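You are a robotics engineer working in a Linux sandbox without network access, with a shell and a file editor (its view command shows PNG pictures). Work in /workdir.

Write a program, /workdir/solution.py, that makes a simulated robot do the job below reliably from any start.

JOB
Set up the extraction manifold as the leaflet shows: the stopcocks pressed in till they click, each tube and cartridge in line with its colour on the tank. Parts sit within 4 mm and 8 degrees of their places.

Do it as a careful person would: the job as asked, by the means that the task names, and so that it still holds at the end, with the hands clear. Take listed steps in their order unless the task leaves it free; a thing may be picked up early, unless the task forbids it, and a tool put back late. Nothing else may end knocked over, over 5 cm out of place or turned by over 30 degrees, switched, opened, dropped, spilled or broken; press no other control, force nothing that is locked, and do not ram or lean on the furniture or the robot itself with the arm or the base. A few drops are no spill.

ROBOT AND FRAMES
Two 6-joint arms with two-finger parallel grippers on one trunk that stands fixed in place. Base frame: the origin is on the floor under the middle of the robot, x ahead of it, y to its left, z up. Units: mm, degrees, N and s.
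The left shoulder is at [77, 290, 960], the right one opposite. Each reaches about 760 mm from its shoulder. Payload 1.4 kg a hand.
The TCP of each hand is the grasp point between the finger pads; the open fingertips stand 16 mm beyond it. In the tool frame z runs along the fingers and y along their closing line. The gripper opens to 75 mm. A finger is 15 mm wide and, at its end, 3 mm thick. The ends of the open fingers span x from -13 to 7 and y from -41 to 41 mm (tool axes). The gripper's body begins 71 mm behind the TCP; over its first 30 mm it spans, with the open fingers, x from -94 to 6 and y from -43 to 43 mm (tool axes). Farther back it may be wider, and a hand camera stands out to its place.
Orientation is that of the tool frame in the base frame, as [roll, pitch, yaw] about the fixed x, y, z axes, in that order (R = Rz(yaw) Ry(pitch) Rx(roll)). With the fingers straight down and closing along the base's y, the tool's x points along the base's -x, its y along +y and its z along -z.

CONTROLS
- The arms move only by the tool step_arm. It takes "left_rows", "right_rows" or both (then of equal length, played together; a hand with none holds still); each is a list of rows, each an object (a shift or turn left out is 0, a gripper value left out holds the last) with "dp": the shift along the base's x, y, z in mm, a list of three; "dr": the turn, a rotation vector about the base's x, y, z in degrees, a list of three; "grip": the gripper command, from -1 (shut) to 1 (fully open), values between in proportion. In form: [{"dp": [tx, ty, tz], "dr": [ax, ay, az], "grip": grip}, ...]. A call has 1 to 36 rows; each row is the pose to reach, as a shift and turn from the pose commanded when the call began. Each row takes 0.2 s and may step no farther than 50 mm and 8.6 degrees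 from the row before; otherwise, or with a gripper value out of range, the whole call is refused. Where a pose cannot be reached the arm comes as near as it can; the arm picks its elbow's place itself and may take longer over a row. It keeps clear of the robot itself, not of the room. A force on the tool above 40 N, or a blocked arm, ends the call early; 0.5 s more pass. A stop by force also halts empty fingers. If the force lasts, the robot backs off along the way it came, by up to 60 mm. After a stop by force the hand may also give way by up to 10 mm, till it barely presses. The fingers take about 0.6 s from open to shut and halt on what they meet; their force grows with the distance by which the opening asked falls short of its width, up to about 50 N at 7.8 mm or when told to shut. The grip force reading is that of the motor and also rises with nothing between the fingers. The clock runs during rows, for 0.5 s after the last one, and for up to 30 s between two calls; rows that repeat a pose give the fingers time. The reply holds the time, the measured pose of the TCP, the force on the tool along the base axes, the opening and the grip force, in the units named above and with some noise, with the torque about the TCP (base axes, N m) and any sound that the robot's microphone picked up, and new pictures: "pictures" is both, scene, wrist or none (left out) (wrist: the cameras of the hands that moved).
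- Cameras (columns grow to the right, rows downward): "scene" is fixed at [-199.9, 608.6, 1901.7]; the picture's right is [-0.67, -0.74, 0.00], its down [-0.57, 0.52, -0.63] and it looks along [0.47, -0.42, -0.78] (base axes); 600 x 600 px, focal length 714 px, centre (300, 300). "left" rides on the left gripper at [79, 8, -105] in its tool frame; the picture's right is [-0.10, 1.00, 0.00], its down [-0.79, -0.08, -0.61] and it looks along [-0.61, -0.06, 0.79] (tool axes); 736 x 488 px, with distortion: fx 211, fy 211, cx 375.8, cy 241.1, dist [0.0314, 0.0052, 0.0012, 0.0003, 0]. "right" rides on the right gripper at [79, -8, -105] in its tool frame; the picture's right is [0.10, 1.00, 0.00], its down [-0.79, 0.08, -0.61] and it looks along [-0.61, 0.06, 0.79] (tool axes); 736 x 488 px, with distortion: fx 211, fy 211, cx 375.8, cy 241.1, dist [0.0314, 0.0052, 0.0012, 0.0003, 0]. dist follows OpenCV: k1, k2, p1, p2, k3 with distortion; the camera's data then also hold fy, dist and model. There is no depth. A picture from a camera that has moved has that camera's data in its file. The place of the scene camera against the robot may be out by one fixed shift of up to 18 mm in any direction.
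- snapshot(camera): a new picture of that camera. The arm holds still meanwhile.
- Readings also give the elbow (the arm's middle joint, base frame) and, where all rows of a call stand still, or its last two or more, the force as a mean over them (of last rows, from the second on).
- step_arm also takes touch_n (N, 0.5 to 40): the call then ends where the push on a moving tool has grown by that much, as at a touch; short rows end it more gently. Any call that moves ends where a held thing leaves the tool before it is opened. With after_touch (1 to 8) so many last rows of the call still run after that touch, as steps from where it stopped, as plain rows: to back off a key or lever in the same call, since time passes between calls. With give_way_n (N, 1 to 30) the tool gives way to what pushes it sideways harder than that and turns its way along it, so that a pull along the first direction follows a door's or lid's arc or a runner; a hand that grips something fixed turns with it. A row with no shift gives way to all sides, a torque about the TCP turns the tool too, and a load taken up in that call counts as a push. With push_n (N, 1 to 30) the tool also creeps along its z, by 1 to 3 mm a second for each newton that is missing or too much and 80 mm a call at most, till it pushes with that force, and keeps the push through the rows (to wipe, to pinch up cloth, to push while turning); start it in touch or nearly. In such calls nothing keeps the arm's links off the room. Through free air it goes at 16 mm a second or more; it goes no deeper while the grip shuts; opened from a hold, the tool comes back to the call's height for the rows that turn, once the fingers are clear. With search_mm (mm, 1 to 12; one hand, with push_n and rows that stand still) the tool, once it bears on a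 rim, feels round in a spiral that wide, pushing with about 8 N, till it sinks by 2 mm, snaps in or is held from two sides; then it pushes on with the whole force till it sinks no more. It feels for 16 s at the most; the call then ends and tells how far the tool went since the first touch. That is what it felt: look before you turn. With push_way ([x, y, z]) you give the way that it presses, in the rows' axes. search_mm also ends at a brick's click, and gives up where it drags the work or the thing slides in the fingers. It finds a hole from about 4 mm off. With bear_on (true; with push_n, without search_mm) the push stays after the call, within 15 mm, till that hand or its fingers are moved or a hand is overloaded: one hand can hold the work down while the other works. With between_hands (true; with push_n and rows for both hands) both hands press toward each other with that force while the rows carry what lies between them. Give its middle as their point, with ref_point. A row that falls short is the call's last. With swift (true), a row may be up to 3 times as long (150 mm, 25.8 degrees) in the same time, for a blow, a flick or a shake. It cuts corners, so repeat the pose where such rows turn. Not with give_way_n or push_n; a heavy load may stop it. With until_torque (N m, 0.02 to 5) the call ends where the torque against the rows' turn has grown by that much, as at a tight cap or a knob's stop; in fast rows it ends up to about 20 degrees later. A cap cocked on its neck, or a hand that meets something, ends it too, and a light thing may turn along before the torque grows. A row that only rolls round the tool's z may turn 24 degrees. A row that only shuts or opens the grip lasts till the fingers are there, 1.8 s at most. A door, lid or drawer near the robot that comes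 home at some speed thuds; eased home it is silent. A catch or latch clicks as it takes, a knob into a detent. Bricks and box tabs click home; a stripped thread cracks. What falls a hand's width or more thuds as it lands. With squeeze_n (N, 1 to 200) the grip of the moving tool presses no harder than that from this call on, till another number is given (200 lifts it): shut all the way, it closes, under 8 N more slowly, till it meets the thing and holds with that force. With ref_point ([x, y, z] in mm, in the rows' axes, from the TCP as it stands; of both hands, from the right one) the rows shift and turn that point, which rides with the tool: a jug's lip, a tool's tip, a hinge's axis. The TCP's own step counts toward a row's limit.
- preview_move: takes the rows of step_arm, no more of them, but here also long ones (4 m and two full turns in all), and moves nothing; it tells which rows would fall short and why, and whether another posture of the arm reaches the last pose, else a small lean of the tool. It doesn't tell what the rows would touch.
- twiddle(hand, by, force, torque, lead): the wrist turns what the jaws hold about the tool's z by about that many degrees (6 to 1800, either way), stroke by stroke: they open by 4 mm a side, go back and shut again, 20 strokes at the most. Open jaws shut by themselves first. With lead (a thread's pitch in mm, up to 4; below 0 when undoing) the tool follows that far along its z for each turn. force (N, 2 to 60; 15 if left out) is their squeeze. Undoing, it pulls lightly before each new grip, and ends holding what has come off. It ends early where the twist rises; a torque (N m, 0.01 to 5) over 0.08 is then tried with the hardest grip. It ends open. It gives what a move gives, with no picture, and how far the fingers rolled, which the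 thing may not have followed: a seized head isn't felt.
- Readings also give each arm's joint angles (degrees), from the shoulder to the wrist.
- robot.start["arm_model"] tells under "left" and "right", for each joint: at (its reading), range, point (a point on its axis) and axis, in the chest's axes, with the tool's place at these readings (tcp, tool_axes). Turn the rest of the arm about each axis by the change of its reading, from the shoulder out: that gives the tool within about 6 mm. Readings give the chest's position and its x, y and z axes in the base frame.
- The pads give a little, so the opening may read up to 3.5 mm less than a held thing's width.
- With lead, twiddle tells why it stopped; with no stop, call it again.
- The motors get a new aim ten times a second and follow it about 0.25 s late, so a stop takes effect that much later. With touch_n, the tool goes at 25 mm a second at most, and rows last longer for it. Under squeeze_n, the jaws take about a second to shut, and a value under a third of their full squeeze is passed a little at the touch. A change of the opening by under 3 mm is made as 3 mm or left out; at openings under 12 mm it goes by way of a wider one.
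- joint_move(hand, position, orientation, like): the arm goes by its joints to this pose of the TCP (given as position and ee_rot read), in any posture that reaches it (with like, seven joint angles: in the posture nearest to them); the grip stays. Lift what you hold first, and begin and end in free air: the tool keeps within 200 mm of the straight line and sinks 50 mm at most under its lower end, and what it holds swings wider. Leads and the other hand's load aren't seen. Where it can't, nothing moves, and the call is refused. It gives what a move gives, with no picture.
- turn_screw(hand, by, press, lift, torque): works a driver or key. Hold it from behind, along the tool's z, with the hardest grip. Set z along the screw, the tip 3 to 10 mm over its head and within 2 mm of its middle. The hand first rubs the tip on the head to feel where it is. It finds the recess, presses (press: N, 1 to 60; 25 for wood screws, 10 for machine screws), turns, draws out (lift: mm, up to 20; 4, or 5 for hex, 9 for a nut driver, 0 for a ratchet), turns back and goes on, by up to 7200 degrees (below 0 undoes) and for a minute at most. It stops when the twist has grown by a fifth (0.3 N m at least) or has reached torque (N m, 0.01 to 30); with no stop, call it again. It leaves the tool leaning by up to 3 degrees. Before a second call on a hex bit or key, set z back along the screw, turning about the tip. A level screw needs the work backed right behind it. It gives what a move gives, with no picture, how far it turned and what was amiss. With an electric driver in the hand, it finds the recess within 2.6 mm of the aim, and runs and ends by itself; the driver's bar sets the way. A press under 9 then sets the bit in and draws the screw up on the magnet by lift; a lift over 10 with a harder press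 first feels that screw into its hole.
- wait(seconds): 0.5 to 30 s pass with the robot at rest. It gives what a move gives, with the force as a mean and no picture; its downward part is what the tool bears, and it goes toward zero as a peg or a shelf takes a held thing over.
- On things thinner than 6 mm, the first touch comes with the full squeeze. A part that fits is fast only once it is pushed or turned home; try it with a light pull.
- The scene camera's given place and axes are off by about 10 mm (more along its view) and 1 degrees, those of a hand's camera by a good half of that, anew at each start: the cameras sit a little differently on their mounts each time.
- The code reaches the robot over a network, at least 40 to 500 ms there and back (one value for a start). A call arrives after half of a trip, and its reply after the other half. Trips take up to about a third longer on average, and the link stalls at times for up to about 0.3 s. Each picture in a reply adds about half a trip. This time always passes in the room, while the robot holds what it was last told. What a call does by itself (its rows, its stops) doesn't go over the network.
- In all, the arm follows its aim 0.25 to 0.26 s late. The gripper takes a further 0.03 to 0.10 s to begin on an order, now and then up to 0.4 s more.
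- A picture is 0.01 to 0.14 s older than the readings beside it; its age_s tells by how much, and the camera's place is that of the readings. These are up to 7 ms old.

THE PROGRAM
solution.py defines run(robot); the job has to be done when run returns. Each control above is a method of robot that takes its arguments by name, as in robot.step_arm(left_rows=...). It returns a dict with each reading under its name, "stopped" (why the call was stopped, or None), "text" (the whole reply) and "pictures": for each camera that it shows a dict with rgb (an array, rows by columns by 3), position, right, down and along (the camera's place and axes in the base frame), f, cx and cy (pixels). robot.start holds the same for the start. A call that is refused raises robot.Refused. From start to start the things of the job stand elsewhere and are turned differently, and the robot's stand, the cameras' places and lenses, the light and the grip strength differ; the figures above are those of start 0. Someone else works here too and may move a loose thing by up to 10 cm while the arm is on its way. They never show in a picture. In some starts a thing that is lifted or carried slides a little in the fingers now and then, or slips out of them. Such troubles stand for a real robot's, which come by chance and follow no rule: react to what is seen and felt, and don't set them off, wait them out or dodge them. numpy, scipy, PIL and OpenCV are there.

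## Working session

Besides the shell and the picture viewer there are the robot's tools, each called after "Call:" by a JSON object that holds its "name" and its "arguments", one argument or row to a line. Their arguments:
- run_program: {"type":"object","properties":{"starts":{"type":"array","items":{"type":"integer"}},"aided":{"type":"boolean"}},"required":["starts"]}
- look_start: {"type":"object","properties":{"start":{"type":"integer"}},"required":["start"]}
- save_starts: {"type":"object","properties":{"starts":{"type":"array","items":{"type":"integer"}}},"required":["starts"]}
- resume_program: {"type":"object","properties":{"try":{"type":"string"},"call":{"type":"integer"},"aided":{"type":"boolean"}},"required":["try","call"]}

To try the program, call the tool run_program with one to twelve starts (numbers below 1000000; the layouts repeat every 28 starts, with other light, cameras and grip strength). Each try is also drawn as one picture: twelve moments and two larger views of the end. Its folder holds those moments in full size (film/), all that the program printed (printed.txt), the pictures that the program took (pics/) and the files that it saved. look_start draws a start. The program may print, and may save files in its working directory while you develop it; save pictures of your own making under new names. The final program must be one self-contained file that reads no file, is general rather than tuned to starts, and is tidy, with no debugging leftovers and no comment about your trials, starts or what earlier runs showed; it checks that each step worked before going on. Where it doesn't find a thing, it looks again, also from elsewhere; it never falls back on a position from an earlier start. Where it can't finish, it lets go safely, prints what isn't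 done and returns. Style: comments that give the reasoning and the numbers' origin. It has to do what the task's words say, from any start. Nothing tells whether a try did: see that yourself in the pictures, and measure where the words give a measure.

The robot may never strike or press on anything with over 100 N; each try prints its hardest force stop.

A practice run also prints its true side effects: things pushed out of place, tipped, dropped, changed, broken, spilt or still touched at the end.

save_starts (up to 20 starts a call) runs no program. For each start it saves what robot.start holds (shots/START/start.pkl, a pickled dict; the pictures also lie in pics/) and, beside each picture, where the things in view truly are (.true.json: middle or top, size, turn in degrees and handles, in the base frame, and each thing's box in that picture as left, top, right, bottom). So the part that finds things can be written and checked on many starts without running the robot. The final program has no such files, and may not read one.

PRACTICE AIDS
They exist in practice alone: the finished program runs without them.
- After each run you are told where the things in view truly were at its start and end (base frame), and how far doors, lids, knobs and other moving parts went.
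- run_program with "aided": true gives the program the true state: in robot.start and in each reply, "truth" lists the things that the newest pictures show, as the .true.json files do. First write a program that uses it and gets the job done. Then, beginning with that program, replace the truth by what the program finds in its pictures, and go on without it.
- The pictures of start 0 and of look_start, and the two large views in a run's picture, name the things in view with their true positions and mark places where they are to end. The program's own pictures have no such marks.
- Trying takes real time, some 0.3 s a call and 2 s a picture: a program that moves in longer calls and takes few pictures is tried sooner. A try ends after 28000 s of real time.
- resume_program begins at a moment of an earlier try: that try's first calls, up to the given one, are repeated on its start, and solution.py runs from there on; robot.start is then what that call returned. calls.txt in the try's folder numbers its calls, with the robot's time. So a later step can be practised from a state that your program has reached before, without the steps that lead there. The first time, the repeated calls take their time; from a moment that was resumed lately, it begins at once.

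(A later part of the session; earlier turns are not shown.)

```bash
cd /workdir; cat src/a_head.py src/d_world.py
```

```text
"""Sets up the extraction manifold as its leaflet shows.

The order is the leaflet's: the rack into the tank, six tubes into the rack, the lid on, six stopcocks pressed into the
lid till they click, their handles to the front, and six cartridges on top. Each tube and cartridge goes in line with
the label of its colour.

The arms' readings are off by far more than the holes forgive, so nothing is done blind. One Kalman filter holds the
poses of all things and the errors of both arms, and learns them by fitting the things' outlines to the pictures of the
hand cameras. One hand carries a part while the other watches it from the side. Each step is checked, and what has
slipped, fallen or been moved is looked for and taken up again.

Units are mm, degrees and N. A pose is a 4 x 4 matrix, in the base frame unless it is said to be on something.
"""
import cv2
import numpy as np
from scipy.linalg import block_diag
from scipy.ndimage import grey_dilation
from scipy.spatial import ConvexHull
from scipy.spatial.transform import Rotation

X, Y, Z = np.eye(3)
norm = np.linalg.norm


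class Setback(Exception):
    """A step has gone wrong. Looking again and trying anew may mend it."""


# ---------------------------------------------------------------- poses

def pose(position=(0, 0, 0), degrees=(0, 0, 0)):
    """The matrix of a position and a rotation vector, or a stack of them."""
    shape = np.shape(degrees)
    T = np.zeros(np.broadcast_shapes(np.shape(position), shape)[:-1] + (4, 4))
    T[..., :3, :3] = Rotation.from_rotvec(np.radians(degrees).reshape(-1, 3)).as_matrix().reshape(shape + (3,))
    T[..., :3, 3], T[..., 3, 3] = position, 1
    return T


def frame(position, axes):
    """The pose whose axes are the given columns, squared up."""
    return pose(position, Rotation.from_matrix(axes).as_rotvec(degrees=True))


def turn_of(T):
    return Rotation.from_matrix(T[..., :3, :3]).as_rotvec(degrees=True)


def inverse(T):
    return np.linalg.inv(T)


def apply(T, points):
    shift = T[:3, 3] if T.ndim == 2 else T[:, None, :3, 3]
    return np.asarray(points, float) @ np.swapaxes(T[..., :3, :3], -1, -2) + shift


def difference(T, start):
    """The shift and the turn, both in the base's axes, that lead from start to T."""
    return np.concatenate([T[..., :3, 3] - start[..., :3, 3], turn_of(T @ inverse(start))], -1)


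def moved(T, step):
    """T after a shift and a turn about its own origin, both in the base's axes; or after each of many."""
    step = np.asarray(step, float)
    return pose(T[..., :3, 3] + step[..., :3], step[..., 3:]) @ pose(-T[..., :3, 3]) @ T


def raised(T, height):
    return pose(np.multiply.outer(height, Z)) @ T


def heading_of(v):
    return np.degrees(np.arctan2(v[..., 1], v[..., 0]))


def unit(v):
    return v / (norm(v, axis=-1, keepdims=True) + 1e-12)


def twists(position, axes):
    """What a mm along each axis and a degree about each do: columns of (speed at the origin, spin)."""
    (x, y, z), columns = position, np.zeros((6, 6))
    columns[:3, :3], columns[3:, 3:] = axes[:3, :3], np.radians(axes[:3, :3])
    columns[:3, 3:] = [[0, -z, y], [z, 0, -x], [-y, x, 0]] @ columns[3:, 3:]
    return columns


def grid(*axes):
    return np.stack(np.meshgrid(*axes, indexing="ij"), -1).reshape(-1, len(axes))


# ---------------------------------------------------------------- what is known, and how well

class Belief:
    """All that is not known exactly, as the mean and covariance of one Kalman filter."""

    def __init__(self):
        self.mean, self.cov = np.zeros(0), np.zeros((0, 0))

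    def add(self, sigmas):
        self.cov = block_diag(self.cov, np.diag(np.square(sigmas)))
        self.mean = np.r_[self.mean, np.zeros(len(sigmas))]
        return slice(len(self.mean) - len(sigmas), len(self.mean))

    def loosen(self, slot, sigmas):
        """Adds doubt to a slot: so much to each unknown or, given rows, so much along each of them."""
        steps = np.diag(sigmas) if np.ndim(sigmas) == 1 else sigmas
        self.cov[slot, slot] += steps.T @ steps

    def pin(self, indices):
        """Takes these unknowns to be what they are now thought to be."""
        shared = self.cov[indices]
        self.cov -= shared.T @ np.linalg.solve(shared[:, indices] + 0.01 * np.eye(len(indices)), shared)

    def fade(self, slot, keep, sigmas):
        """Keeps that share of what is known of a slot and fills up with fresh doubt."""
        self.mean[slot] *= keep
        self.cov[slot] *= keep
        self.cov[:, slot] *= keep
        self.loosen(slot, np.sqrt(1 - keep ** 2) * np.array(sigmas))


class Arm:
    """Where an arm's tool and camera truly are, given its readings.

    The readings are off by a shifted base, an offset in each joint, a sag that grows with each joint's load, and a
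    small rest that changes as the arm moves. The filter learns all of these from the pictures."""

    REST = [0.6] * 3 + [0.1] * 3
    SOFTNESS = np.array([0, 0.03, 0.03, 0.35, 0.9, 0])     # degrees per N m
    STIFFNESS = np.array([200, 350, 200, 10, 10, 10])      # N m per radian by which a motor is kept from its aim
    MASSES = np.array([1.2, 0.85, 0.46, 0.35, 0.75])       # kg: upper arm, forearm, two wrist links, hand

    def __init__(self, belief, name, start):
        self.belief, self.name = belief, name
        model = start["arm_model"][name]
        self.joints = [k for k, (low, high) in enumerate(model["range"]) if high > low]
        self.zero, self.limits, points, axes = (np.array(model[key], float)[self.joints]
                                                for key in ("at", "range", "point", "axis"))
        chest = frame(start["chest position"], np.transpose(start["chest axes"]))
        self.points, self.axes = apply(chest, points), unit(axes) @ chest[:3, :3].T
        self.home = chest @ frame(model["tcp"], np.transpose(model["tool_axes"]))
        self.base = belief.add([8, 5, 8, 0.4, 1, 0.2])
        self.offsets = belief.add([1.2, 1.2, 1.2, 2.6, 1.8, 3])
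        self.softness = belief.add([0.001, 0.02, 0.02, 0.1, 0.4, 0.001])
        self.mount = belief.add([4, 4, 7, 0.5, 0.5, 0.5])
        self.rest = belief.add(self.REST)
        self.bloom = belief.add([0.15])     # pixels by which light spreads over an edge
        self.held, self.load = None, 0.0
        self.greys = []                     # the table's colour in each of its pictures
        self.reading = self.placed_for = self.last = None
        self.read(start)

    def read(self, reply):
        turn = Rotation.from_euler("xyz", reply[self.name + "_ee_rot"], degrees=True).as_rotvec(degrees=True)
        reading = pose(reply[self.name + "_position"], turn)
        if self.reading is not None:
            step = difference(reading, self.reading)
            # Gear play turns over within the first millimetres of a move; the remainder changes with the posture.
            travel = norm(step[:3]) + 4 * norm(step[3:])
            self.belief.fade(self.rest, np.exp(-0.02 - 0.2 * np.tanh(travel / 4) - travel / 150), self.REST)
        self.reading = reading
        self.angles = np.array(reply[self.name + "_joint angles"], float)[self.joints]
        self.width = reply[self.name + "_width"]
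        self.force = np.array(reply.get(self.name + "_mean force", reply[self.name + "_force"]))
        data = (reply.get("pictures") or {}).get(self.name)
        if data:
            axes = np.transpose([data[key] for key in ("right", "down", "along")])
            self.lens = inverse(reading) @ frame(data["position"], axes)

    def links(self, angles):
        """For rows of joint angles: the tool's pose, and a point and the axis of each joint."""
        turns = pose(self.points, (angles - self.zero)[..., None] * self.axes) @ pose(-self.points)
        for k in range(1, 6):
            turns[:, k] = turns[:, k - 1] @ turns[:, k]
        points, axes = (np.einsum("nkij,kj->nki", turns[..., :3, :3], v) for v in (self.points, self.axes))
        return turns[:, 5] @ self.home, points + turns[..., :3, 3], axes

    def torques(self, angles):
        tool, points, axes = self.links(angles)
        centres = np.concatenate([(points[:, 1:4] + points[:, 2:5]) / 2, points[:, 5:],
                                  apply(tool, [(-44, 0, -110), (0, 0, 0)])], 1)
        weights = -9.81e-3 * np.outer(np.r_[self.MASSES, self.load], Z)
        moments = np.cross(centres[:, None] - points[:, :, None], weights)
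        return np.einsum("njlk,njk,jl->nj", moments, axes, np.triu(np.ones((6, 6)), -1))

    def true_angles(self, angles):
        mean = self.belief.mean
        return angles + mean[self.offsets] + (self.SOFTNESS + mean[self.softness]) * self.torques(angles)

    def stand(self):
        return moved(pose(self.points[0]), self.belief.mean[self.base]) @ pose(-self.points[0])

    def error(self, angles):
        """What turns a read pose into the true one, at rows of joint angles."""
        return self.stand() @ self.links(self.true_angles(angles))[0] @ inverse(self.links(angles)[0])

    def place(self):
        """The tool's true pose, and its twist per unit of each unknown."""
        state = np.r_[self.belief.mean, self.angles, self.reading.ravel(), self.load].tobytes()
        if state != self.placed_for:
            angles, stand = self.angles[None], self.stand()
            _, points, axes = self.links(self.true_angles(angles))
            points, spins = apply(stand, points[0]), np.radians(axes[0] @ stand[:3, :3].T)
            T = moved(self.error(angles)[0] @ self.reading, self.belief.mean[self.rest])
            rate = np.zeros((6, len(self.belief.mean)))
            rate[:, self.base] = twists(points[0], np.eye(3))
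            rate[:, self.offsets] = np.hstack([np.cross(points, spins), spins]).T
            rate[:, self.softness] = rate[:, self.offsets] * self.torques(angles)
            rate[:, self.rest] = twists(T[:3, 3], np.eye(3))
            self.placed_for, self.placed = state, (T, rate)
        return self.placed[0].copy(), self.placed[1].copy()

    def pose(self):
        return self.place()[0]

    def camera(self):
        T, rate = self.place()
        T = T @ self.lens @ pose(*self.belief.mean[self.mount].reshape(2, 3))
        rate[:, self.mount] = twists(T[:3, 3], T)
        return T, rate

    def solve(self, goals):
        """The joint angles that bring the true tool to each goal, and by how many mm each is missed."""
        angles = np.tile(self.angles, (len(goals), 1))
        scale = np.array([1, 1, 1, 3.5, 3.5, 3.5])      # a degree counts as its arc at the hand's length
        for k in range(24):
            if k in (0, 12):
                wanted = inverse(self.error(angles)) @ goals
            tool, points, axes = self.links(angles)
            miss = difference(wanted, tool) * scale
            rate = np.concatenate([np.cross(np.radians(axes), tool[:, None, :3, 3] - points), axes], 2) * scale
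            step = np.linalg.solve(rate @ rate.swapaxes(1, 2) + 0.02 * np.eye(6), rate @ miss[..., None])[..., 0]
            step *= np.minimum(1, 20 / (np.abs(step).max(1, keepdims=True) + 1e-9))
            # Ten degrees are kept spare at each joint's ends, for steering and for a part that swings in the fingers.
            angles = np.clip(angles + step, self.limits[:, 0] + 10, self.limits[:, 1] - 10)
        return angles, norm(miss, axis=1)

    def slack(self, goals):
        """By how many mm the arm is short of full stretch at each goal. Minus infinity beyond a joint's range."""
        angles, miss = self.solve(goals)
        tool, points, _ = self.links(angles)
        wrists = (inverse(self.error(angles)) @ goals @ inverse(tool) @ pose(points[:, 3]))[:, :3, 3]
        slack = norm(np.diff(self.points[1:4], axis=0), axis=1).sum() - norm(wrists - points[:, 1], axis=1)
        return np.where((miss < 1) | (slack < 3), slack, -np.inf)


class Thing:
    """A rigid thing that rests on the table, on another thing, or in a hand."""

    def __init__(self, world, name, shape, play=0.0):
        self.belief, self.name, self.shape = world.belief, name, shape
        self.play = play        # how many mm a touch may shift it on what it rests on
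        self.slot = self.belief.add([0.02] * 6)
        self.parent, self.local = None, np.eye(4)
        self.found = False
        self.whereabouts = []   # while it is not found: where it may be, as arguments of put
        self.small = len(shape.marks) == 1              # mostly white or clear, and told by its one coloured piece
        self.votes = np.zeros((len(shape.marks), 3))    # how blue, green and yellow its marks have looked
        world.things.append(self)

    def put(self, parent, local, sigmas):
        """Expects it at that pose on the parent, give or take that many mm and degrees along its own axes."""
        self.parent, self.local = parent, local
        self.belief.fade(self.slot, 0, sigmas)

    def turn_frame(self, turn):
        """Turns the frame of a round thing about its axis. Its doubt is much the same every way round."""
        self.local = self.local @ pose(*self.belief.mean[self.slot].reshape(2, 3)) @ turn
        self.belief.mean[self.slot] = 0
        axes = block_diag(turn[:3, :3], turn[:3, :3])
        self.belief.cov[self.slot] = axes.T @ self.belief.cov[self.slot]
        self.belief.cov[:, self.slot] = self.belief.cov[:, self.slot] @ axes

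    def loosen(self, sigmas):
        self.belief.loosen(self.slot, sigmas)

    def jolt(self):
        """Allows for a touch, which may have shifted it and all that it rests on."""
        self.loosen(self.play * np.array([1, 1, 0.1, 0.05, 0.05, 0.5]))
        if isinstance(self.parent, Thing):
            self.parent.jolt()

    def place(self):
        T, rate = self.parent.place() if self.parent else (np.eye(4), np.zeros((6, len(self.belief.mean))))
        expected = T @ self.local
        T = expected @ pose(*self.belief.mean[self.slot].reshape(2, 3))
        rate[:, self.slot] = twists(T[:3, 3], expected)
        return T, rate

    def pose(self):
        T = self.local @ pose(*self.belief.mean[self.slot].reshape(2, 3))
        return self.parent.pose() @ T if self.parent else T

    def lose(self):
        """Gives up its place. Someone may have moved it by up to 100 mm, on the table or onto a board."""
        T = self.pose()
        level = pose(np.r_[T[:2, 3], TABLE + MAT / 2], heading_of(T[:3, 0]) * Z)
        self.whereabouts.insert(0, (None, level, [55, 55, 4, 1, 1, 20]))
        self.put(None, T, [0.02] * 6)
        self.found = False

    def carrier(self):
        """The arm that it moves with, if any."""
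        return self.parent.carrier() if isinstance(self.parent, Thing) else self.parent

    def colour(self, mark=0):
        return self.votes[mark].argmax()

    def known(self):
        return self.found and (not isinstance(self.parent, Thing) or self.parent.known())


class World:
    """Fits the things' outlines to the pictures, and thereby the arms' errors too."""

    def __init__(self):
< truncated lines 319-418 >
... is some 2 mm, and up to 6 mm, from where it is thought to be.
        shifts = grid(*[np.arange(-6, 7.0)] * 3, [0], [0], [0])
        step, called_for = self.best_step(arm, picture, things, arm.rest, shifts, 2)
        if called_for:
            belief.mean[arm.rest] += step
            belief.cov[arm.rest, arm.rest] += np.outer(step, step) / 9 + np.diag([0.4] * 3 + [0] * 3)
        prior, things = belief.mean, things + [arm.fingers]
        while True:
            belief.mean = prior
            cov, tally = self.fit(arm, picture, things, prior, 8)
            shares.update({thing: agree / due for thing, (due, agree) in tally.items() if due >= 10})
            # What has been moved would only mislead: fit again without it.
            astray = [thing for thing in things if shares.get(thing, 1) < 0.35]
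            if not astray:
                belief.cov = cov
                return shares
            things = [thing for thing in things if thing not in astray]

    def follow(self, part, arms):
        """Fits a held part to these arms' last pictures.

        A poor fit means that it has slid, or swung on touching something. Then a fan of such slips is tried as well."""
        belief, results = self.belief, []
        part.slacken(0.3)
        mean, cov, slips = belief.mean, belief.cov, part.slips()
        turns = [(swing, 0) for swing in range(-15, 16, 5)] + [(0, -4), (0, 4)] * part.keyed
        for slip in [None] + [(down, 0, *turn) for down in (0, 4, 9) for turn in turns]:
            belief.mean, belief.cov, counts = mean.copy(), cov.copy(), np.zeros(2)
            if slip:
                belief.mean[part.slot] += slip @ slips
                part.slacken(2.5, 1.5, 2)
                part.loosen([0.4, 0.4, 0.4, 1, 1, 2 * part.keyed])
            for arm in arms:
                belief.cov, tally = self.fit(arm, arm.last, [part], belief.mean, 8)
                counts += tally.get(part, (0, 0))
            due, agree = counts
            if not slip:
                usual = due + 10
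            # A slip has to fit clearly better than none, and the more so the greater it is.
            odds = 0.08 + 0.005 * np.abs(slip).sum() if slip else 0
            results.append(((agree - due / 2) / usual - odds, belief.mean, belief.cov))
            if not slip and agree > 0.7 * due:
                break
        _, belief.mean, belief.cov = max(results, key=lambda result: result[0])

    def family(self, thing):
        return [thing] + [member for child in self.things if child.parent is thing and child.found
                          for member in self.family(child)]

    def guesses(self, arm, picture, thing, count):
        """The poses within its doubt at which a thing's marks suit the picture best, in the camera's frame."""
        T, back = thing.pose(), inverse(arm.camera()[0])
        marks = [(apply(inverse(T) @ member.pose(), place), look, sign)
                 for member in self.family(thing) for place, look, sign in member.shape.marks]
        kinds = [(look, sign) for _, look, sign in marks]
        maps = {look: cv2.GaussianBlur(picture.looks[look], (0, 0), 1.5) for look, _ in kinds}
        root = np.linalg.cholesky(self.doubt(arm, thing)[1])

        def score(draws):
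            poses, total = (back @ moved(T, draws @ root.T))[:, :3], -0.002 * (draws ** 2).sum(1)
            for place, look, sign in marks:
                pixels = picture.pixels(poses @ np.r_[place, 1])
                column, row = np.clip(pixels.round(), 0, picture.size - 1).astype(int).T
                values = np.where(picture.shows(pixels), maps[look][row, column], 0.3)
                total += sign * values / kinds.count((look, sign)) ** 0.5
            return total

        draws = self.random.uniform(-2, 2, (count, 6))
        draws = draws[np.argsort(-score(draws))[:600]]
        # Each of the best climbs by itself, so that a row's likeness to itself one place on cannot win.
        for size in np.geomspace(8, 1, 12):
            trials = draws + self.random.normal(size=(12,) + draws.shape) * np.minimum(
                size * np.array([1, 1, 1, 0.5, 0.5, 0.5]) / np.diag(root), 0.5) * (np.arange(12) > 0)[:, None, None]
            scores = score(trials.reshape(-1, 6)).reshape(12, -1)
            draws = trials[scores.argmax(0), np.arange(len(draws))]
        steps, best = (draws @ root.T)[np.argsort(-scores.max(0))], []
        while len(steps) and len(best) < 3:
            best.append(back @ moved(T, steps[0]))
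            steps = steps[norm((steps - steps[0]) * (1, 1, 0.3, 0.3, 0.3, 1), axis=1) > 10]
        return best

    def search(self, arm, picture, thing, count=150000):
        """Looks for a thing anywhere within its doubt. Returns whether it was found."""
        belief, was_found = self.belief, thing.found
        prior, results = belief.mean, []
        thing.found = True
        for guess in self.guesses(arm, picture, thing, count):
            belief.mean = prior
            for _ in range(3):
                rate, cov = self.doubt(arm, thing)
                belief.mean = belief.mean + belief.cov @ rate.T @ np.linalg.solve(
                    cov, difference(arm.camera()[0] @ guess, thing.pose()))
            # The marks place it to within some 5 mm; its edges do the rest.
            for size in (5, 3, 2, 1):
                steps = self.random.normal(size=(3000, 6)) * size * (1, 1, 1, 0.4, 0.4, 0.4)
                belief.mean[thing.slot] += self.best_step(arm, picture, self.family(thing), thing.slot, steps)[0]
            cov, tally = self.fit(arm, picture, self.family(thing), prior, 2.5)
            due, agree = np.sum([(0, 0)] + list(tally.values()), 0)
            results.append((agree - (0.4 * due + 2 if thing.small else 0.55 * due + 8), belief.mean, cov))
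        surplus, mean, cov = max(results, key=lambda result: result[0])
        belief.mean, belief.cov, thing.found = (mean, cov, True) if surplus > 0 else (prior, belief.cov, was_found)
        return surplus > 0

    def seek(self, arm, picture, thing):
        """Searches round a thing's place or, if that is not known, at each of its whereabouts."""
        if thing.found:
            return self.search(arm, picture, thing)
        for place in thing.whereabouts:
            thing.put(*place)
            if self.search(arm, picture, thing):
                return True
        return False

    def see(self, arm, data):
        picture, back = Picture(data), inverse(arm.camera()[0])
        table = apply(back, grid(np.arange(330, 660, 15.0), np.arange(-400, 450, 15.0), [TABLE]))
        pixels = picture.pixels(table)
        pixels = pixels[picture.shows(pixels) & (table[:, 2] > 0)]
        if len(pixels) > 100 or not arm.greys:
            arm.greys.append(np.median(picture.sample(pixels[None])[0], 0))
        # The exposure changes from picture to picture, the cast does not. The boards are as red as the table.
        picture.classify(np.median([grey / grey[0] for grey in arm.greys], 0) * arm.greys[-1][0])
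        return picture

    def read_marks(self, arm, picture):
        """Notes the colours of labels and bands. Returns for each small part in view whether its colour shows."""
        camera, shown = arm.camera()[0], {}
        marks = [(thing, index, look, apply(thing.pose(), place)) for thing in self.things if thing.known()
                 for index, (place, look, sign) in enumerate(thing.shape.marks) if sign > 0 and look in (RED, COLOURED)]
        places = np.reshape([mark[3] for mark in marks], (-1, 3))
        pixels = picture.pixels(apply(inverse(camera), places))
        # The marks lie inside their parts, so the line of sight is tested from 10 mm beside them on.
        sights = camera[:3, 3] - places
        nearer = places + 10 * sights / norm(sights * (1, 1, 0.35), axis=1, keepdims=True)
        clear = picture.shows(pixels) & ~self.hidden(camera[:3, 3], nearer, np.full(len(places), -1))
        for k in np.flatnonzero(clear):
            (thing, index, look, place), (column, row) = marks[k], pixels[k].round().astype(int)
            red, green, blue = picture.rgb[row, column]
            # Yellow has half a lead in green and green half a lead in yellow, so the greatest lead tells all three.
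            leads = np.array([2 * blue - red - green, 2 * green - red - blue, red + green - 2 * blue])
            thing.votes[index] += leads / (red + green + blue + 40) * (150 / norm(place - camera[:3, 3])) ** 2
            if thing.small:
                shown[thing] = picture.looks[look if look == RED else thing.colour(),
                                             row - 2:row + 3, column - 2:column + 3].max() > 0.7
        return shown


class Hunt:
    """The search for a small part that has fallen and may lie any way up, in all the pictures taken since."""

    def __init__(self, world, part, spot):
        self.world, self.part, self.views = world, part, []
        (self.mark, look, _), = part.shape.marks
        self.look = look if look == RED else part.colour()
        # From the bench's front edge to the leaflet, and up to the top of the lid.
        self.places = grid(range(240, 650, 4), spot[1] + np.arange(-280, 281, 4), TABLE + np.arange(2, 160, 4))

    def add(self, picture, camera):
        """Maps what is pale and what has the part's colour: above 0 in small patches, below 0 where there is none,
        and 0 in large areas and wherever something known may account for it. Notes how far away that is."""
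        # A tube's milky glass is but a third lighter than the table.
        pale = np.clip(((picture.rgb / picture.GREY).min(2) - 1.1) / 0.3, 0, 1)
        looks = [cv2.GaussianBlur(look, (0, 0), 1) for look in (pale, picture.looks[self.look])]
        # One piece of the part may hide the other, so neither look speaks against the other.
        pale, colour = (look - 0.6 * cv2.GaussianBlur(look, (0, 0), 15) - 0.4 * (1 - other * (1 - look))
                        for look, other in (looks, looks[::-1]))
        # In front of something white there is no telling which it is, and a lack of colour counts half.
        before_white = np.minimum(colour, 1.2 * looks[1] - 0.2).clip(-0.2)
        rays, depths, tinted = picture.rays(), np.full(pale.shape, np.inf), np.zeros(pale.shape, bool)
        for shape, T in self.world.obstacles():
            coloured = any(look <= COLOURED and sign > 0 for _, look, sign in shape.marks)
            for hull, planes, opaque in shape.solids:
                seen, planes = apply(inverse(camera) @ T, hull.points), planes @ inverse(T) @ camera
                if opaque and apply(T, hull.points)[:, 2].max() > TABLE + MAT + 3 and seen[:, 2].min() > 20:
                    outline = cv2.convexHull(picture.pixels(seen).round().astype(np.int32))
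                    mask = cv2.dilate(cv2.fillConvexPoly(np.zeros(pale.shape, np.uint8), outline, 1), None) > 0
                    rates = rays[mask] @ planes[:, :3].T + 1e-9
                    depths[mask] = np.minimum(depths[mask], np.where(rates < 0, -planes[:, 3] / rates, 0).max(1))
                    tinted |= mask & coloured
        known = np.isfinite(depths)
        maps = np.array([pale * ~known, np.where(known, before_white, colour) * ~tinted])
        self.views.append((picture, camera, maps, depths))

    def readings(self, places, layers):
        """For each view, its eye and what its maps have at these places: layer 0 for pale, 1 for the colour."""
        for picture, camera, maps, depths in self.views:
            seen = apply(inverse(camera), places)
            pixels = picture.pixels(seen)
            column, row = np.moveaxis(np.clip(pixels.round(), 0, picture.size - 1).astype(int), -1, 0)
            unhidden = picture.shows(pixels) & (seen[..., 2] < depths[row, column] + 4)
            yield camera[:3, 3], unhidden * maps[layers, row, column]

    def score(self, poses, count):
        """How much of the maps the part would cover in these poses, reckoned on so many patches of it."""
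        shape = self.part.shape
        points, normals, solids = shape.patches(count, self.world.random)
        places, layers = apply(poses, points), (solids == 0).astype(int)
        # A patch counts by the area that it turns to the eye. The coloured piece counts as much as all the rest.
        weights = 1 / np.bincount(layers)[layers] / len(self.views)
        cover = sum(values * (unit(apply(inverse(poses), [eye]))[:, 0] @ normals.T).clip(0)
                    for eye, values in self.readings(places, layers)) @ weights
        # The true pose covers some 0.2. Beside that: it rests on something, most likely it lies low and level, and it
        # hardly stands on its head.
        return (cover - 0.004 * self.unrest(poses) - 0.0002 * (places[..., 2].mean(1) - TABLE)
                + 0.01 * np.exp(-(poses[:, 2, 2] / 0.1) ** 2) - 0.04 * (poses[:, 2, 2] < -0.6))

    def unrest(self, poses):
        """By how many mm its two halves hang in the air or stick in something. Upright, it needs only its foot."""
        # It is taken as a row of balls along its axis.
        spine = np.outer(np.linspace(2, self.part.shape.corners()[:, 2].max() - 6, 12), Z)
        gaps = distances(poses, spine, self.world.obstacles(), 18) + self.part.shape.distance(spine, 1)
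        lower, upper = (np.abs(half.min(1)) - 0.7 for half in np.split(gaps, 2, axis=1))
        return lower.clip(0) + upper.clip(0) * (5 * norm(poses[:, :2, 2], axis=1)).clip(max=1)

    def climb(self, poses, size):
        """Ever fewer of these poses of its mark climb by ever smaller random steps. Returns the top and its score."""
        for count, size in zip(np.geomspace(len(poses), 10, 20).astype(int), np.geomspace(size, 1.5, 20)):
            steps = self.world.random.normal(size=(int(60 / count ** 0.5) + 2, count, 6)) * np.repeat([0.13, 1], 3)
            steps[0] = 0
            trials = moved(poses[:count], size * steps)
            scores = self.score((trials @ pose(-self.mark)).reshape(-1, 4, 4), int(4000 / count ** 0.5))
            scores = scores.reshape(-1, count)
            poses = trials[scores.argmax(0), np.arange(count)][np.argsort(-scores.max(0))]
        return poses[0], self.score(poses[:1] @ pose(-self.mark), 20000)[0]

    def best(self):
        """Its likeliest pose, or None. The climb begins where lines of sight to its colour meet."""
        random, colour = self.world.random, sum(values for _, values in self.readings(self.places, 1))
        places = self.places[np.argsort(-colour)[:min((colour > 0.6).sum(), 1000)]]
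        if not len(places):
            return None
        T, _ = self.climb(pose(random.choice(places, 3000), Rotation.random(3000, random).as_rotvec(degrees=True)), 24)
        # End for end it looks much the same, so both ways round get a climb of their own.
        tops = [self.climb(T @ pose(degrees=np.outer([turn] * 60, Y)), 12) for turn in (0, 180)]
        return max(tops, key=lambda top: top[1])[0] @ pose(-self.mark)
```

```bash
cd /workdir; sed -n 1,330p src/f_job.py
```

```text
# ---------------------------------------------------------------- the job

class Seat:
    """A place for a part, on a base or (with none) on the table."""

    def __init__(self, base, local, entry, port=None, falls=(0,)):
        self.base, self.local = base, local
        self.port = port        # which of the tank's labels tells the colour that belongs here
        self.entry = entry      # how far above it the part first meets what takes it
        self.falls = falls      # how far above it the part may be let go

    def pose(self):
        return self.base.pose() @ self.local if self.base else self.local


class Part(Thing):
    """A thing to be put in. It is gripped on an upright round piece of it."""

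    def __init__(self, world, name, shape, girth, height, depth, edge=None, play=0.2, mass=0.0, twist=0.02, squeeze=200,
                 lift=45):
        super().__init__(world, name, shape, play)
        self.girth = girth      # the diameter of the gripped piece
        self.height = height    # where the tool's axis crosses the part's
        self.depth = depth      # how far beyond the TCP that is
        self.edge = edge        # where along it the fingertips begin when it is taken as it has fallen
        self.mass, self.squeeze = mass, squeeze
        self.lift = lift        # how far up it is clear of its holder
        self.twist = twist      # by how many degrees the fingers may turn it as they close or open
        self.keyed = twist > 1  # whether that turn shows, and so matters
        self.home = self.seat = None    # where it was taken from, and where it is to end
        self.goal = None        # where it is to go next: its seat, unless no one grasp takes it there
        self.fall = 0           # how far above that it is to be let go
        self.clicked = False

    def fallen(self):
        return self.small and not self.parent

    def sits_in(self, seat):
        """Whether it is in that seat, or only so far off that it can be set right where it is."""
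        return bool(seat.base) and self.parent is seat.base and norm(difference(self.pose(), seat.pose())[3:]) < 20

    def grasp(self, heading, tilt):
        """The tool in the part's frame, or a stack of such grasps."""
        grasps = hand_pose(self.height * Z, heading, tilt) @ pose(-self.depth * Z)
        if not self.fallen():
            return grasps
        # Where it lies, the fingertips reach 5.5 mm past its axis, which all but takes them to the table. From 1 mm
        # above the axis down, they keep off a stopcock's handle, which has rolled to the table too.
        tips, down = apply(grasps, FINGERTIP), unit(grasps[:, :3, 2] * (1, 1, 0))
        past = np.einsum("nki,ni->nk", tips, down)
        reach = 5.5 - past.max(1, keepdims=True)
        begin = np.where(past + reach > -1, tips[..., 2], np.inf).min(1)
        return pose(reach * down + np.outer(self.edge - begin, Z)) @ grasps

    def span(self, grasps):
        """How far apart fingers that are 15 mm wide first meet it. Closing askew on it, they swivel it square."""
        sine = np.abs(grasps[..., 2, 1]).max(initial=0)
        return (self.girth + 15 * sine) / np.sqrt(1 - sine ** 2)

    def slips(self):
        """Its steps in the fingers, in its own axes: a mm down, a mm forward, a degree of swing, a degree of twist."""
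        tool = inverse(self.pose()) @ self.parent.pose()
        across, down = tool[:3, 1], -self.pose()[2, :3]
        return np.array([np.r_[down, 0, 0, 0], np.r_[np.cross(down, across), 0, 0, 0],
                         np.r_[np.cross(apply(tool, self.depth * Z), np.radians(across)), across], np.r_[0, 0, 0, Z]])

    def slacken(self, swing, forward=0.2, down=1):
        """Allows for a slip in the fingers by that many degrees and mm."""
        self.loosen(self.slips() * np.array([[down], [forward], [swing], [0.2 * self.keyed]]))
        self.loosen([0.15, 0.15, 0.1, 0.15, 0.15, 0])

    def pass_to(self, hand, T):
        """Notes that it has been gripped at T. The pads centre it and set it square to their closing line."""
        gripped = inverse(hand.pose()) @ T @ pose(self.height * Z)
        axis = gripped[:3, 2]
        gripped = moved(gripped, np.r_[-gripped[1, 3] * Y, np.degrees(np.cross(axis, axis * (1, 0, 1)))])
        self.put(hand, gripped @ pose(-self.height * Z), [0.3, 0.3, 0.3, 0.4, 0.4, self.twist])
        self.slacken(1.5, 0.8)

    def lose(self):
        """It may also have dropped into its seat, or back to where it was taken from, turned any way."""
        super().lose()
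        if self.small:
            self.whereabouts = []
        sigmas = [0.5, 0.5, 2, 1, 1, 90 if self.keyed else 0.02] if self.small else [12, 12, 8, 4, 3, 8]
        for seat in (self.home, self.seat):
            if seat and seat.base and norm((seat.pose() - self.local)[:2, 3]) < 100:
                self.whereabouts.insert(0, (seat.base, seat.local, sigmas))

    def suspect(self, T):
        """Notes a pose in which a small part may lie or lean. A picture has yet to bear it out."""
        # What lies level rests along its length, which leaves little doubt about its height and its slope.
        sigmas = [2, 2, 0.7, 1.5, 1.5, 5] if abs(T[2, 2]) < 0.06 else [2, 2, 2, 5, 5, 5]
        steps = np.diag(sigmas) @ block_diag(T[:3, :3], T[:3, :3])
        self.whereabouts.insert(0, (None, T, np.vstack([steps, np.r_[0, 0, 0, self.twist * Z]])))


# Where a hand looks from, as x, y and z from a spot on the table, heading and tilt; y and heading count outward.
VIEWS = [(-115, 0, 230, 0, 20), (-90, 90, 190, 15, 15), (-90, -170, 200, -30, 30), (-40, -40, 190, 15, 35),
         (-130, -50, 280, 0, 15), (-110, -150, 280, 0, 30), (-110, 120, 260, 0, 30), (10, 30, 260, 0, 25)]
# The camera looks 37 degrees ahead of the fingers, so to see behind and between things they point straight down.
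STEEP_VIEWS = [(0, 0, 180, 0, 0), (-10, 130, 170, 0, 0), (-10, -130, 170, -20, 0), (90, 0, 200, 0, -5),
               (-60, 0, 150, 0, 20)]


class Job:
    def __init__(self, robot):
        world = self.world = World()
        self.left, self.right = self.hands = [Hand(robot, world, name) for name in ("left", "right")]
        self.left.other, self.right.other = self.right, self.left
        self.tank = Thing(world, "tank", tank_shape(), 0.4)
        self.tube_board = Thing(world, "tube board", tube_board_shape(), 0.1)
        self.cartridge_board = Thing(world, "cartridge board", cartridge_board_shape(), 0.1)
        self.boards = [self.tube_board, self.cartridge_board]
        self.rack = Part(world, "rack", rack_shape(), 13.8, 100, 3, play=0.8, mass=0.15, twist=2)
        self.lid = Part(world, "lid", lid_shape(), 23.8, 55, 0, play=1.0, mass=0.25, twist=2)
        self.tubes = [Part(world, "tube", tube_shape(), 16, 93, 11, 83) for _ in SLOTS]
        self.stopcocks = [Part(world, "stopcock", stopcock_shape(), 12.4, 26, 7, 24.5, twist=12, lift=27)
                          for _ in SLOTS]
        # A cartridge is held by its thin rim, on the middle of the pads: behind them the rim can catch on a finger.
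        self.cartridges = [Part(world, "cartridge", cartridge_shape(), 19.6, 68, 8, 43, squeeze=20) for _ in SLOTS]
        for parts, board, y, z, entry in ((self.tubes, self.tube_board, 0, 0, 40),
                                          (self.cartridges, self.cartridge_board, 0, 0, 36),
                                          (self.stopcocks, self.cartridge_board, COCK_ROW, COCK_FOOT, COCK_TIP)):
            for part, x in zip(parts, SLOTS):
                part.home, part.found = Seat(board, pose((x, y, MAT + z)), entry), True
                part.put(board, part.home.local, [0.3, 0.3, 0.2, 0.3, 0.3, min(part.twist, 2)])
        # The things lie across the bench, the tank in the middle; the search reaches 160 mm and 40 degrees each way.
        for thing, y, z in ((self.tank, 0, 0), (self.tube_board, 300, 0), (self.lid, 300, MAT),
                            (self.cartridge_board, -300, 0), (self.rack, -300, MAT)):
            thing.whereabouts = [(None, pose((510, y, TABLE + z), -90 * Z), [80, 80, 0.2, 0.05, 0.05, 20])]

    # ------------------------------------------------------------ finding

    def find(self, hand, things, spot, least=2):
        """Looks over the table round a spot from one place after another. What does not show twice is lost."""
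        sightings = dict.fromkeys(things, 0)
        hunts = [Hunt(self.world, thing, spot) for thing in things if thing.small and not thing.found]
        for count, (x, y, z, heading, tilt) in enumerate(STEEP_VIEWS + VIEWS if hunts else VIEWS):
            if count >= least and min(sightings.values()) >= 2:
                break
            view = hand_pose((spot[0] + x, spot[1] + hand.side * y, TABLE + z), hand.side * heading, tilt)[None]
            room = clearance(view, hand.skin(OPEN), self.world.obstacles(hand), 25)[0]
            if hand.slack(view)[0] < hand.SLACK or room < 25:
                continue
            hand.travel(view[0], OPEN)
            if not hand.calibrated and not hand.calibrate():
                continue
            shares = hand.look(*(thing for thing in things if not (thing.small and thing.found)))
            for thing in things:
                sightings[thing] += shares.get(thing, 0) > 0.6
            for hunt in (hunt for hunt in hunts if not hunt.part.found):
                hunt.add(hand.last, hand.camera()[0])
                if len(hunt.views) >= 3 and (T := hunt.best()) is not None:
                    hunt.part.suspect(T)
        for thing in things:
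            if sightings[thing] < 2 and thing.found:
                thing.lose()

    def survey(self):
        """Each hand looks over its side of the table and the middle. Four views apiece teach the arm's errors."""
        for hand, things in ((self.right, (self.cartridge_board, self.rack, self.tank)),
                             (self.left, (self.tube_board, self.lid, self.tank))):
            self.find(hand, things, (510, 300 * hand.side), 4)
            self.park(hand)

    def find_lost(self):
        """The nearer hand looks first, then the other one, as far as they are empty."""
        for thing in self.world.things:
            spot = thing.pose()[:2, 3]
            for hand in sorted(self.hands, key=lambda hand: -hand.side * spot[1]):
                if not thing.found and not hand.held:
                    self.park(hand.other)
                    self.find(hand, [thing], spot)
            if not thing.found:
                raise Setback(f"the {thing.name} is not found")

    def look(self, hands, *expected):
        """These hands look. The expected things must show, and no loose thing in view may have left its place."""
        best = {}
        for hand in hands:
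            for thing, share in hand.look().items():
                best[thing] = max(share, best.get(thing, 0))
        if hands[0].held:
            self.world.follow(hands[0].held, hands)
        loose = [thing for thing in (self.tank, self.rack, self.lid) if thing.parent is None and thing in best]
        # A thing that bears others is borne out by them too.
        gone = [thing for thing in loose if max(best.get(member, 0) for member in self.world.family(thing)) < 0.25]
        # Of a small part only the coloured piece tells, and that may be hidden.
        gone += [thing for thing in expected if best.get(thing, int(thing.small)) < (0.25 if thing.small else 0.35)]
        if gone:
            gone[0].lose()
            raise Setback(f"the {gone[0].name} is not where it should be")

    def park(self, hand):
        hand.travel(hand_pose((370, 430 * hand.side, 1000), 0, 30))

    # ------------------------------------------------------------ planning

    def effort(self, hand, part, T, grasps, lift, lean=0, falls=(0,)):
        """For each grasp of the part at T, how awkward it is, and by how much it is best held higher.

        It has to be steered up to `lift` above T, where it may have to lean by that many degrees to be in reach."""
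        poses, obstacles = T @ grasps, self.world.obstacles(part, *self.hands)
        # The fingers come from above, so they have to close level, give or take 11 degrees.
        reached = (np.abs(poses[:, 2, 1]) < 0.2) & (poses[:, 2, 2] < 0.1)
        low, high, over_rim = slacks = np.full((3, len(poses)), -np.inf)
        for slack, height in zip(slacks, (0, lift, max(lift, TABLE + TANK_RIM + 15 - T[2, 3]))):
            slack[reached] = hand.slack(raised(poses[reached], height)) - hand.SLACK
        reached = (low > 4) & (high > -4.5 * lean) & (over_rim > -60)
        # The steering is steadier the more the elbow is bent, up to some 45 degrees or 30 mm more slack.
        strain = ((30 - high).clip(0, 30) / 10) ** 2 + (over_rim.clip(max=0) / 12) ** 2
        costs = np.full((len(falls), len(poses)), np.inf)
        for cost, fall in zip(costs, falls):
            room = clearance(raised(poses[reached], fall), hand.skin(part.span(grasps) + 6), obstacles, 7)
            cost[reached] = np.where(room > 0, 0.3 * (7 - room) ** 2 + max(0.4 * fall, 3 * (fall - 12)), np.inf)
        # Near its shoulder, pointing away from it and downward, the arm presses best.
        outward = poses[:, :3, 3] - hand.points[0]
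        askew = (heading_of(poses[:, :3, 1]) - heading_of(outward) + 90) % 360 - 180
        posture = (norm(outward, axis=1) / 250) ** 2 + (askew / 30) ** 2 + 5 * (1 + poses[:, 2, 2])
        return costs.min(0) + strain + posture + (poses[:, 2, 1] / 0.05) ** 2, np.array(falls)[costs.argmin(0)]

    def ways(self, parts, goal, tilts, swivel, short):
        """For each hand and part the easiest way to a goal, in reach at both ends and clear of all around: its cost,
        the part, the hand, the goal, the grasp, by how much the part arrives turned, and its fall."""
        headings = np.arange(-90, 270, 10.0)
        grasps = parts[0].grasp(*grid(tilts, headings).T[::-1])
        spins = (headings - headings[:, None] + 180) % 360 - 180
        for hand in self.hands:
            at_goal, falls = (v.reshape(len(tilts), 1, -1) for v in self.effort(
                hand, parts[0], goal.pose(), grasps, goal.entry + 10, 6, goal.falls))
            for part in parts:
                T, picks = part.pose(), grasps
                if swivel:
                    gripped = pose((part.edge + 5) * Z)
                    picks = gripped @ pose(degrees=swivel * T[2, :3]) @ inverse(gripped) @ grasps
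                at_pick = self.effort(hand, part, T, picks, 15 if part.sits_in(goal) else 45, 0, [short])[0]
                total = at_pick.reshape(len(tilts), -1, 1) + at_goal
                if part.fallen() and goal.base:
                    # From a level hand the camera looks up and sees the part against the room's clutter.
                    total += ((tilts[:, None, None] - 50).clip(0) / 7) ** 2
                elif part in self.stopcocks and not part.fallen():
                    # Its handle has to be between the fingers or under them.
                    total[:, (np.abs(headings - 90) > 50) & (np.abs(headings - 90) < 150)] = np.inf
                    # A second press needs a steep hand: that gives 25 N at 45 degrees, and 35 N at 30.
                    total += 3 * part.sits_in(goal) * tilts[:, None, None]
                if part.keyed and goal.base and part.fallen():
                    # It goes into its port as the hand can best hold it, but with its handle in the watcher's sight.
                    total += np.abs(spins) / 30 + 300 * (np.abs(spins) > 100)
                elif part.keyed and goal.base:
                    # A stopcock that sits turned is turned back as far as may be by each new grasp.
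                    total += np.where(spins == 0, 0, 300 + np.abs(spins) if part.small else np.inf)
                t, p, s = np.unravel_index(total.argmin(), total.shape)
                yield total.min(), part, hand, goal, picks[t * len(headings) + p], spins[p, s], falls[t, 0, s]

    def easiest(self, parts, goal, tilts, swivel=0, short=0):
        """The fingers may close askew by `swivel` degrees, and something may stop them `short` mm above their aim."""
        return min(self.ways(parts, goal, np.array(tilts, float), swivel, short), key=lambda way: way[0])

    def rescue(self, part, seat):
        """The way for a fallen part: to its seat if that is easy, or else to the open table, laid so as to be easy."""
        tilts, lying = range(35, 91, 5), part.local
        direct = self.easiest([part], seat, tilts, short=3.5)
        # On something white, its clear end does not show, so it might be the other way round.
        easy = direct[4][2, 2] < -np.cos(np.radians(72)) and apply(part.pose(), part.edge * Z)[2] < TABLE + MAT + 15
        if easy and direct[0] < 300 or np.isfinite(direct[0]) and part.goal and not part.goal.base:
            return direct
        spots = grid(range(380, 441, 20), range(-160, 161, 20), [TABLE + part.girth / 2])
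        room = clearance(pose(spots), grid(*[range(-50, 51, 10)] * 2, [0]), self.world.obstacles(part, *self.hands), 5)
        spot, places = spots[(room - 0.01 * norm(spots[:, :2] - (410, 0), axis=1)).argmax()], []
        # Taken and laid from above, it keeps its underside.
        level = pose(-0.6 * part.edge * X, 90 * Y) @ pose(degrees=-heading_of(-part.pose()[2]) * Z)
        for heading in (90, 115, 140, -90, -115, -140):
            part.local = pose(spot, heading * Z) @ level
            onward = self.easiest([part], seat, tilts, short=3.5)[0]
            places.append((onward, heading, Seat(None, part.local, 10, falls=(3,))))
        part.local = lying
        # Fingers that stop 3.5 mm short still grip well. On a board's edge they stop 8 mm short and only just grip.
        for swivel, short in ((0, 3.5), (25, 3.5), (-25, 3.5), (0, 8), (50, 3.5), (-50, 3.5), (25, 8), (-25, 8)):
            for onward, _, place in sorted(places):
                # Only to be laid elsewhere, it may be taken from either end and either way round.
                way = self.easiest([part], place, np.outer((1, -1), range(45, 136, 15)).ravel(), swivel, short)
                if np.isfinite(way[0] + onward):
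                    return way
        return direct

    def plan(self, parts, seat):
        """Chooses one of the parts, the hand, the grasp, the goal and the fall."""
        fallen = parts[0].fallen()
        best = self.rescue(parts[0], seat) if fallen else self.easiest(parts, seat, range(20, 76, 5))
        cost, part, hand, goal, grasp, spin, fall = best
        if np.isinf(cost):
            raise Setback(f"the {part.name} or its place is out of reach")
        spin = pose(degrees=spin * Z)
        if not part.keyed:
            # A round part's frame may be turned at will.
            part.turn_frame(inverse(spin))
            grasp = spin @ grasp
        elif fallen or turn_of(spin)[2]:
            goal = Seat(goal.base, goal.local @ spin, goal.entry)
        part.seat, part.goal, part.fall = seat, goal, fall
        return part, hand, grasp

    def detour(self, part, seat):
        """The poses by which a small part goes from its board to the tank: out of its row, and in front of the gauge.

        What is carried low over the open table falls little and stays in reach, should it slip."""
        home = part.home
        if not part.small or home.base not in self.boards or seat is home:
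            return np.zeros((0, 4, 4))
        lifted, front = raised(home.pose(), part.lift), pose(-100 * self.tank.pose()[:3, 1]) @ seat.pose()
        if part in self.stopcocks:
            # They stand 20 mm from their board's front edge. The way passes that edge and the board's corner by 25 mm.
            x, _, z = home.local[:3, 3]
            way = list(home.base.pose() @ pose(grid((x, -150), [COCK_ROW - 45], [z + part.lift])))
        else:
            behind = (lifted - front)[:3, 3] @ self.tank.pose()[:3, 1]
            way = [pose(-np.clip(behind - 40, 50, 120) * home.base.pose()[:3, 1]) @ lifted]
        return np.array(way + [raised(front, lifted[2, 3] - front[2, 3])])

    def watch(self, hand, part, grasp, seat):
        """Brings the idle hand's camera to where it sees the part's way in, best at right angles to the other one."""
        stations = [part.pose()] + [raised(T, height) for T in self.detour(part, seat)[1:] for height in (0, 100)]
        stations += [raised(seat.pose(), height) for height in (0, seat.entry + 20)]
        busy = [(shape, T @ grasp) for T in stations for shape in (hand.other.fingers.shape, hand.other.gripper.shape)]
        standing = self.world.obstacles(part, *self.hands)
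        place = apply(seat.pose(), (seat.entry + 5) * Z)
        # The place is to lie beside and below the fingers, which fill the middle of the picture.
        ranges, sideways, headings, tilts = grid((160, 200, 250, 310), (-0.9, 0, 0.9), range(-60, 16, 15),
                                                 (20, 35, 50)).T
```

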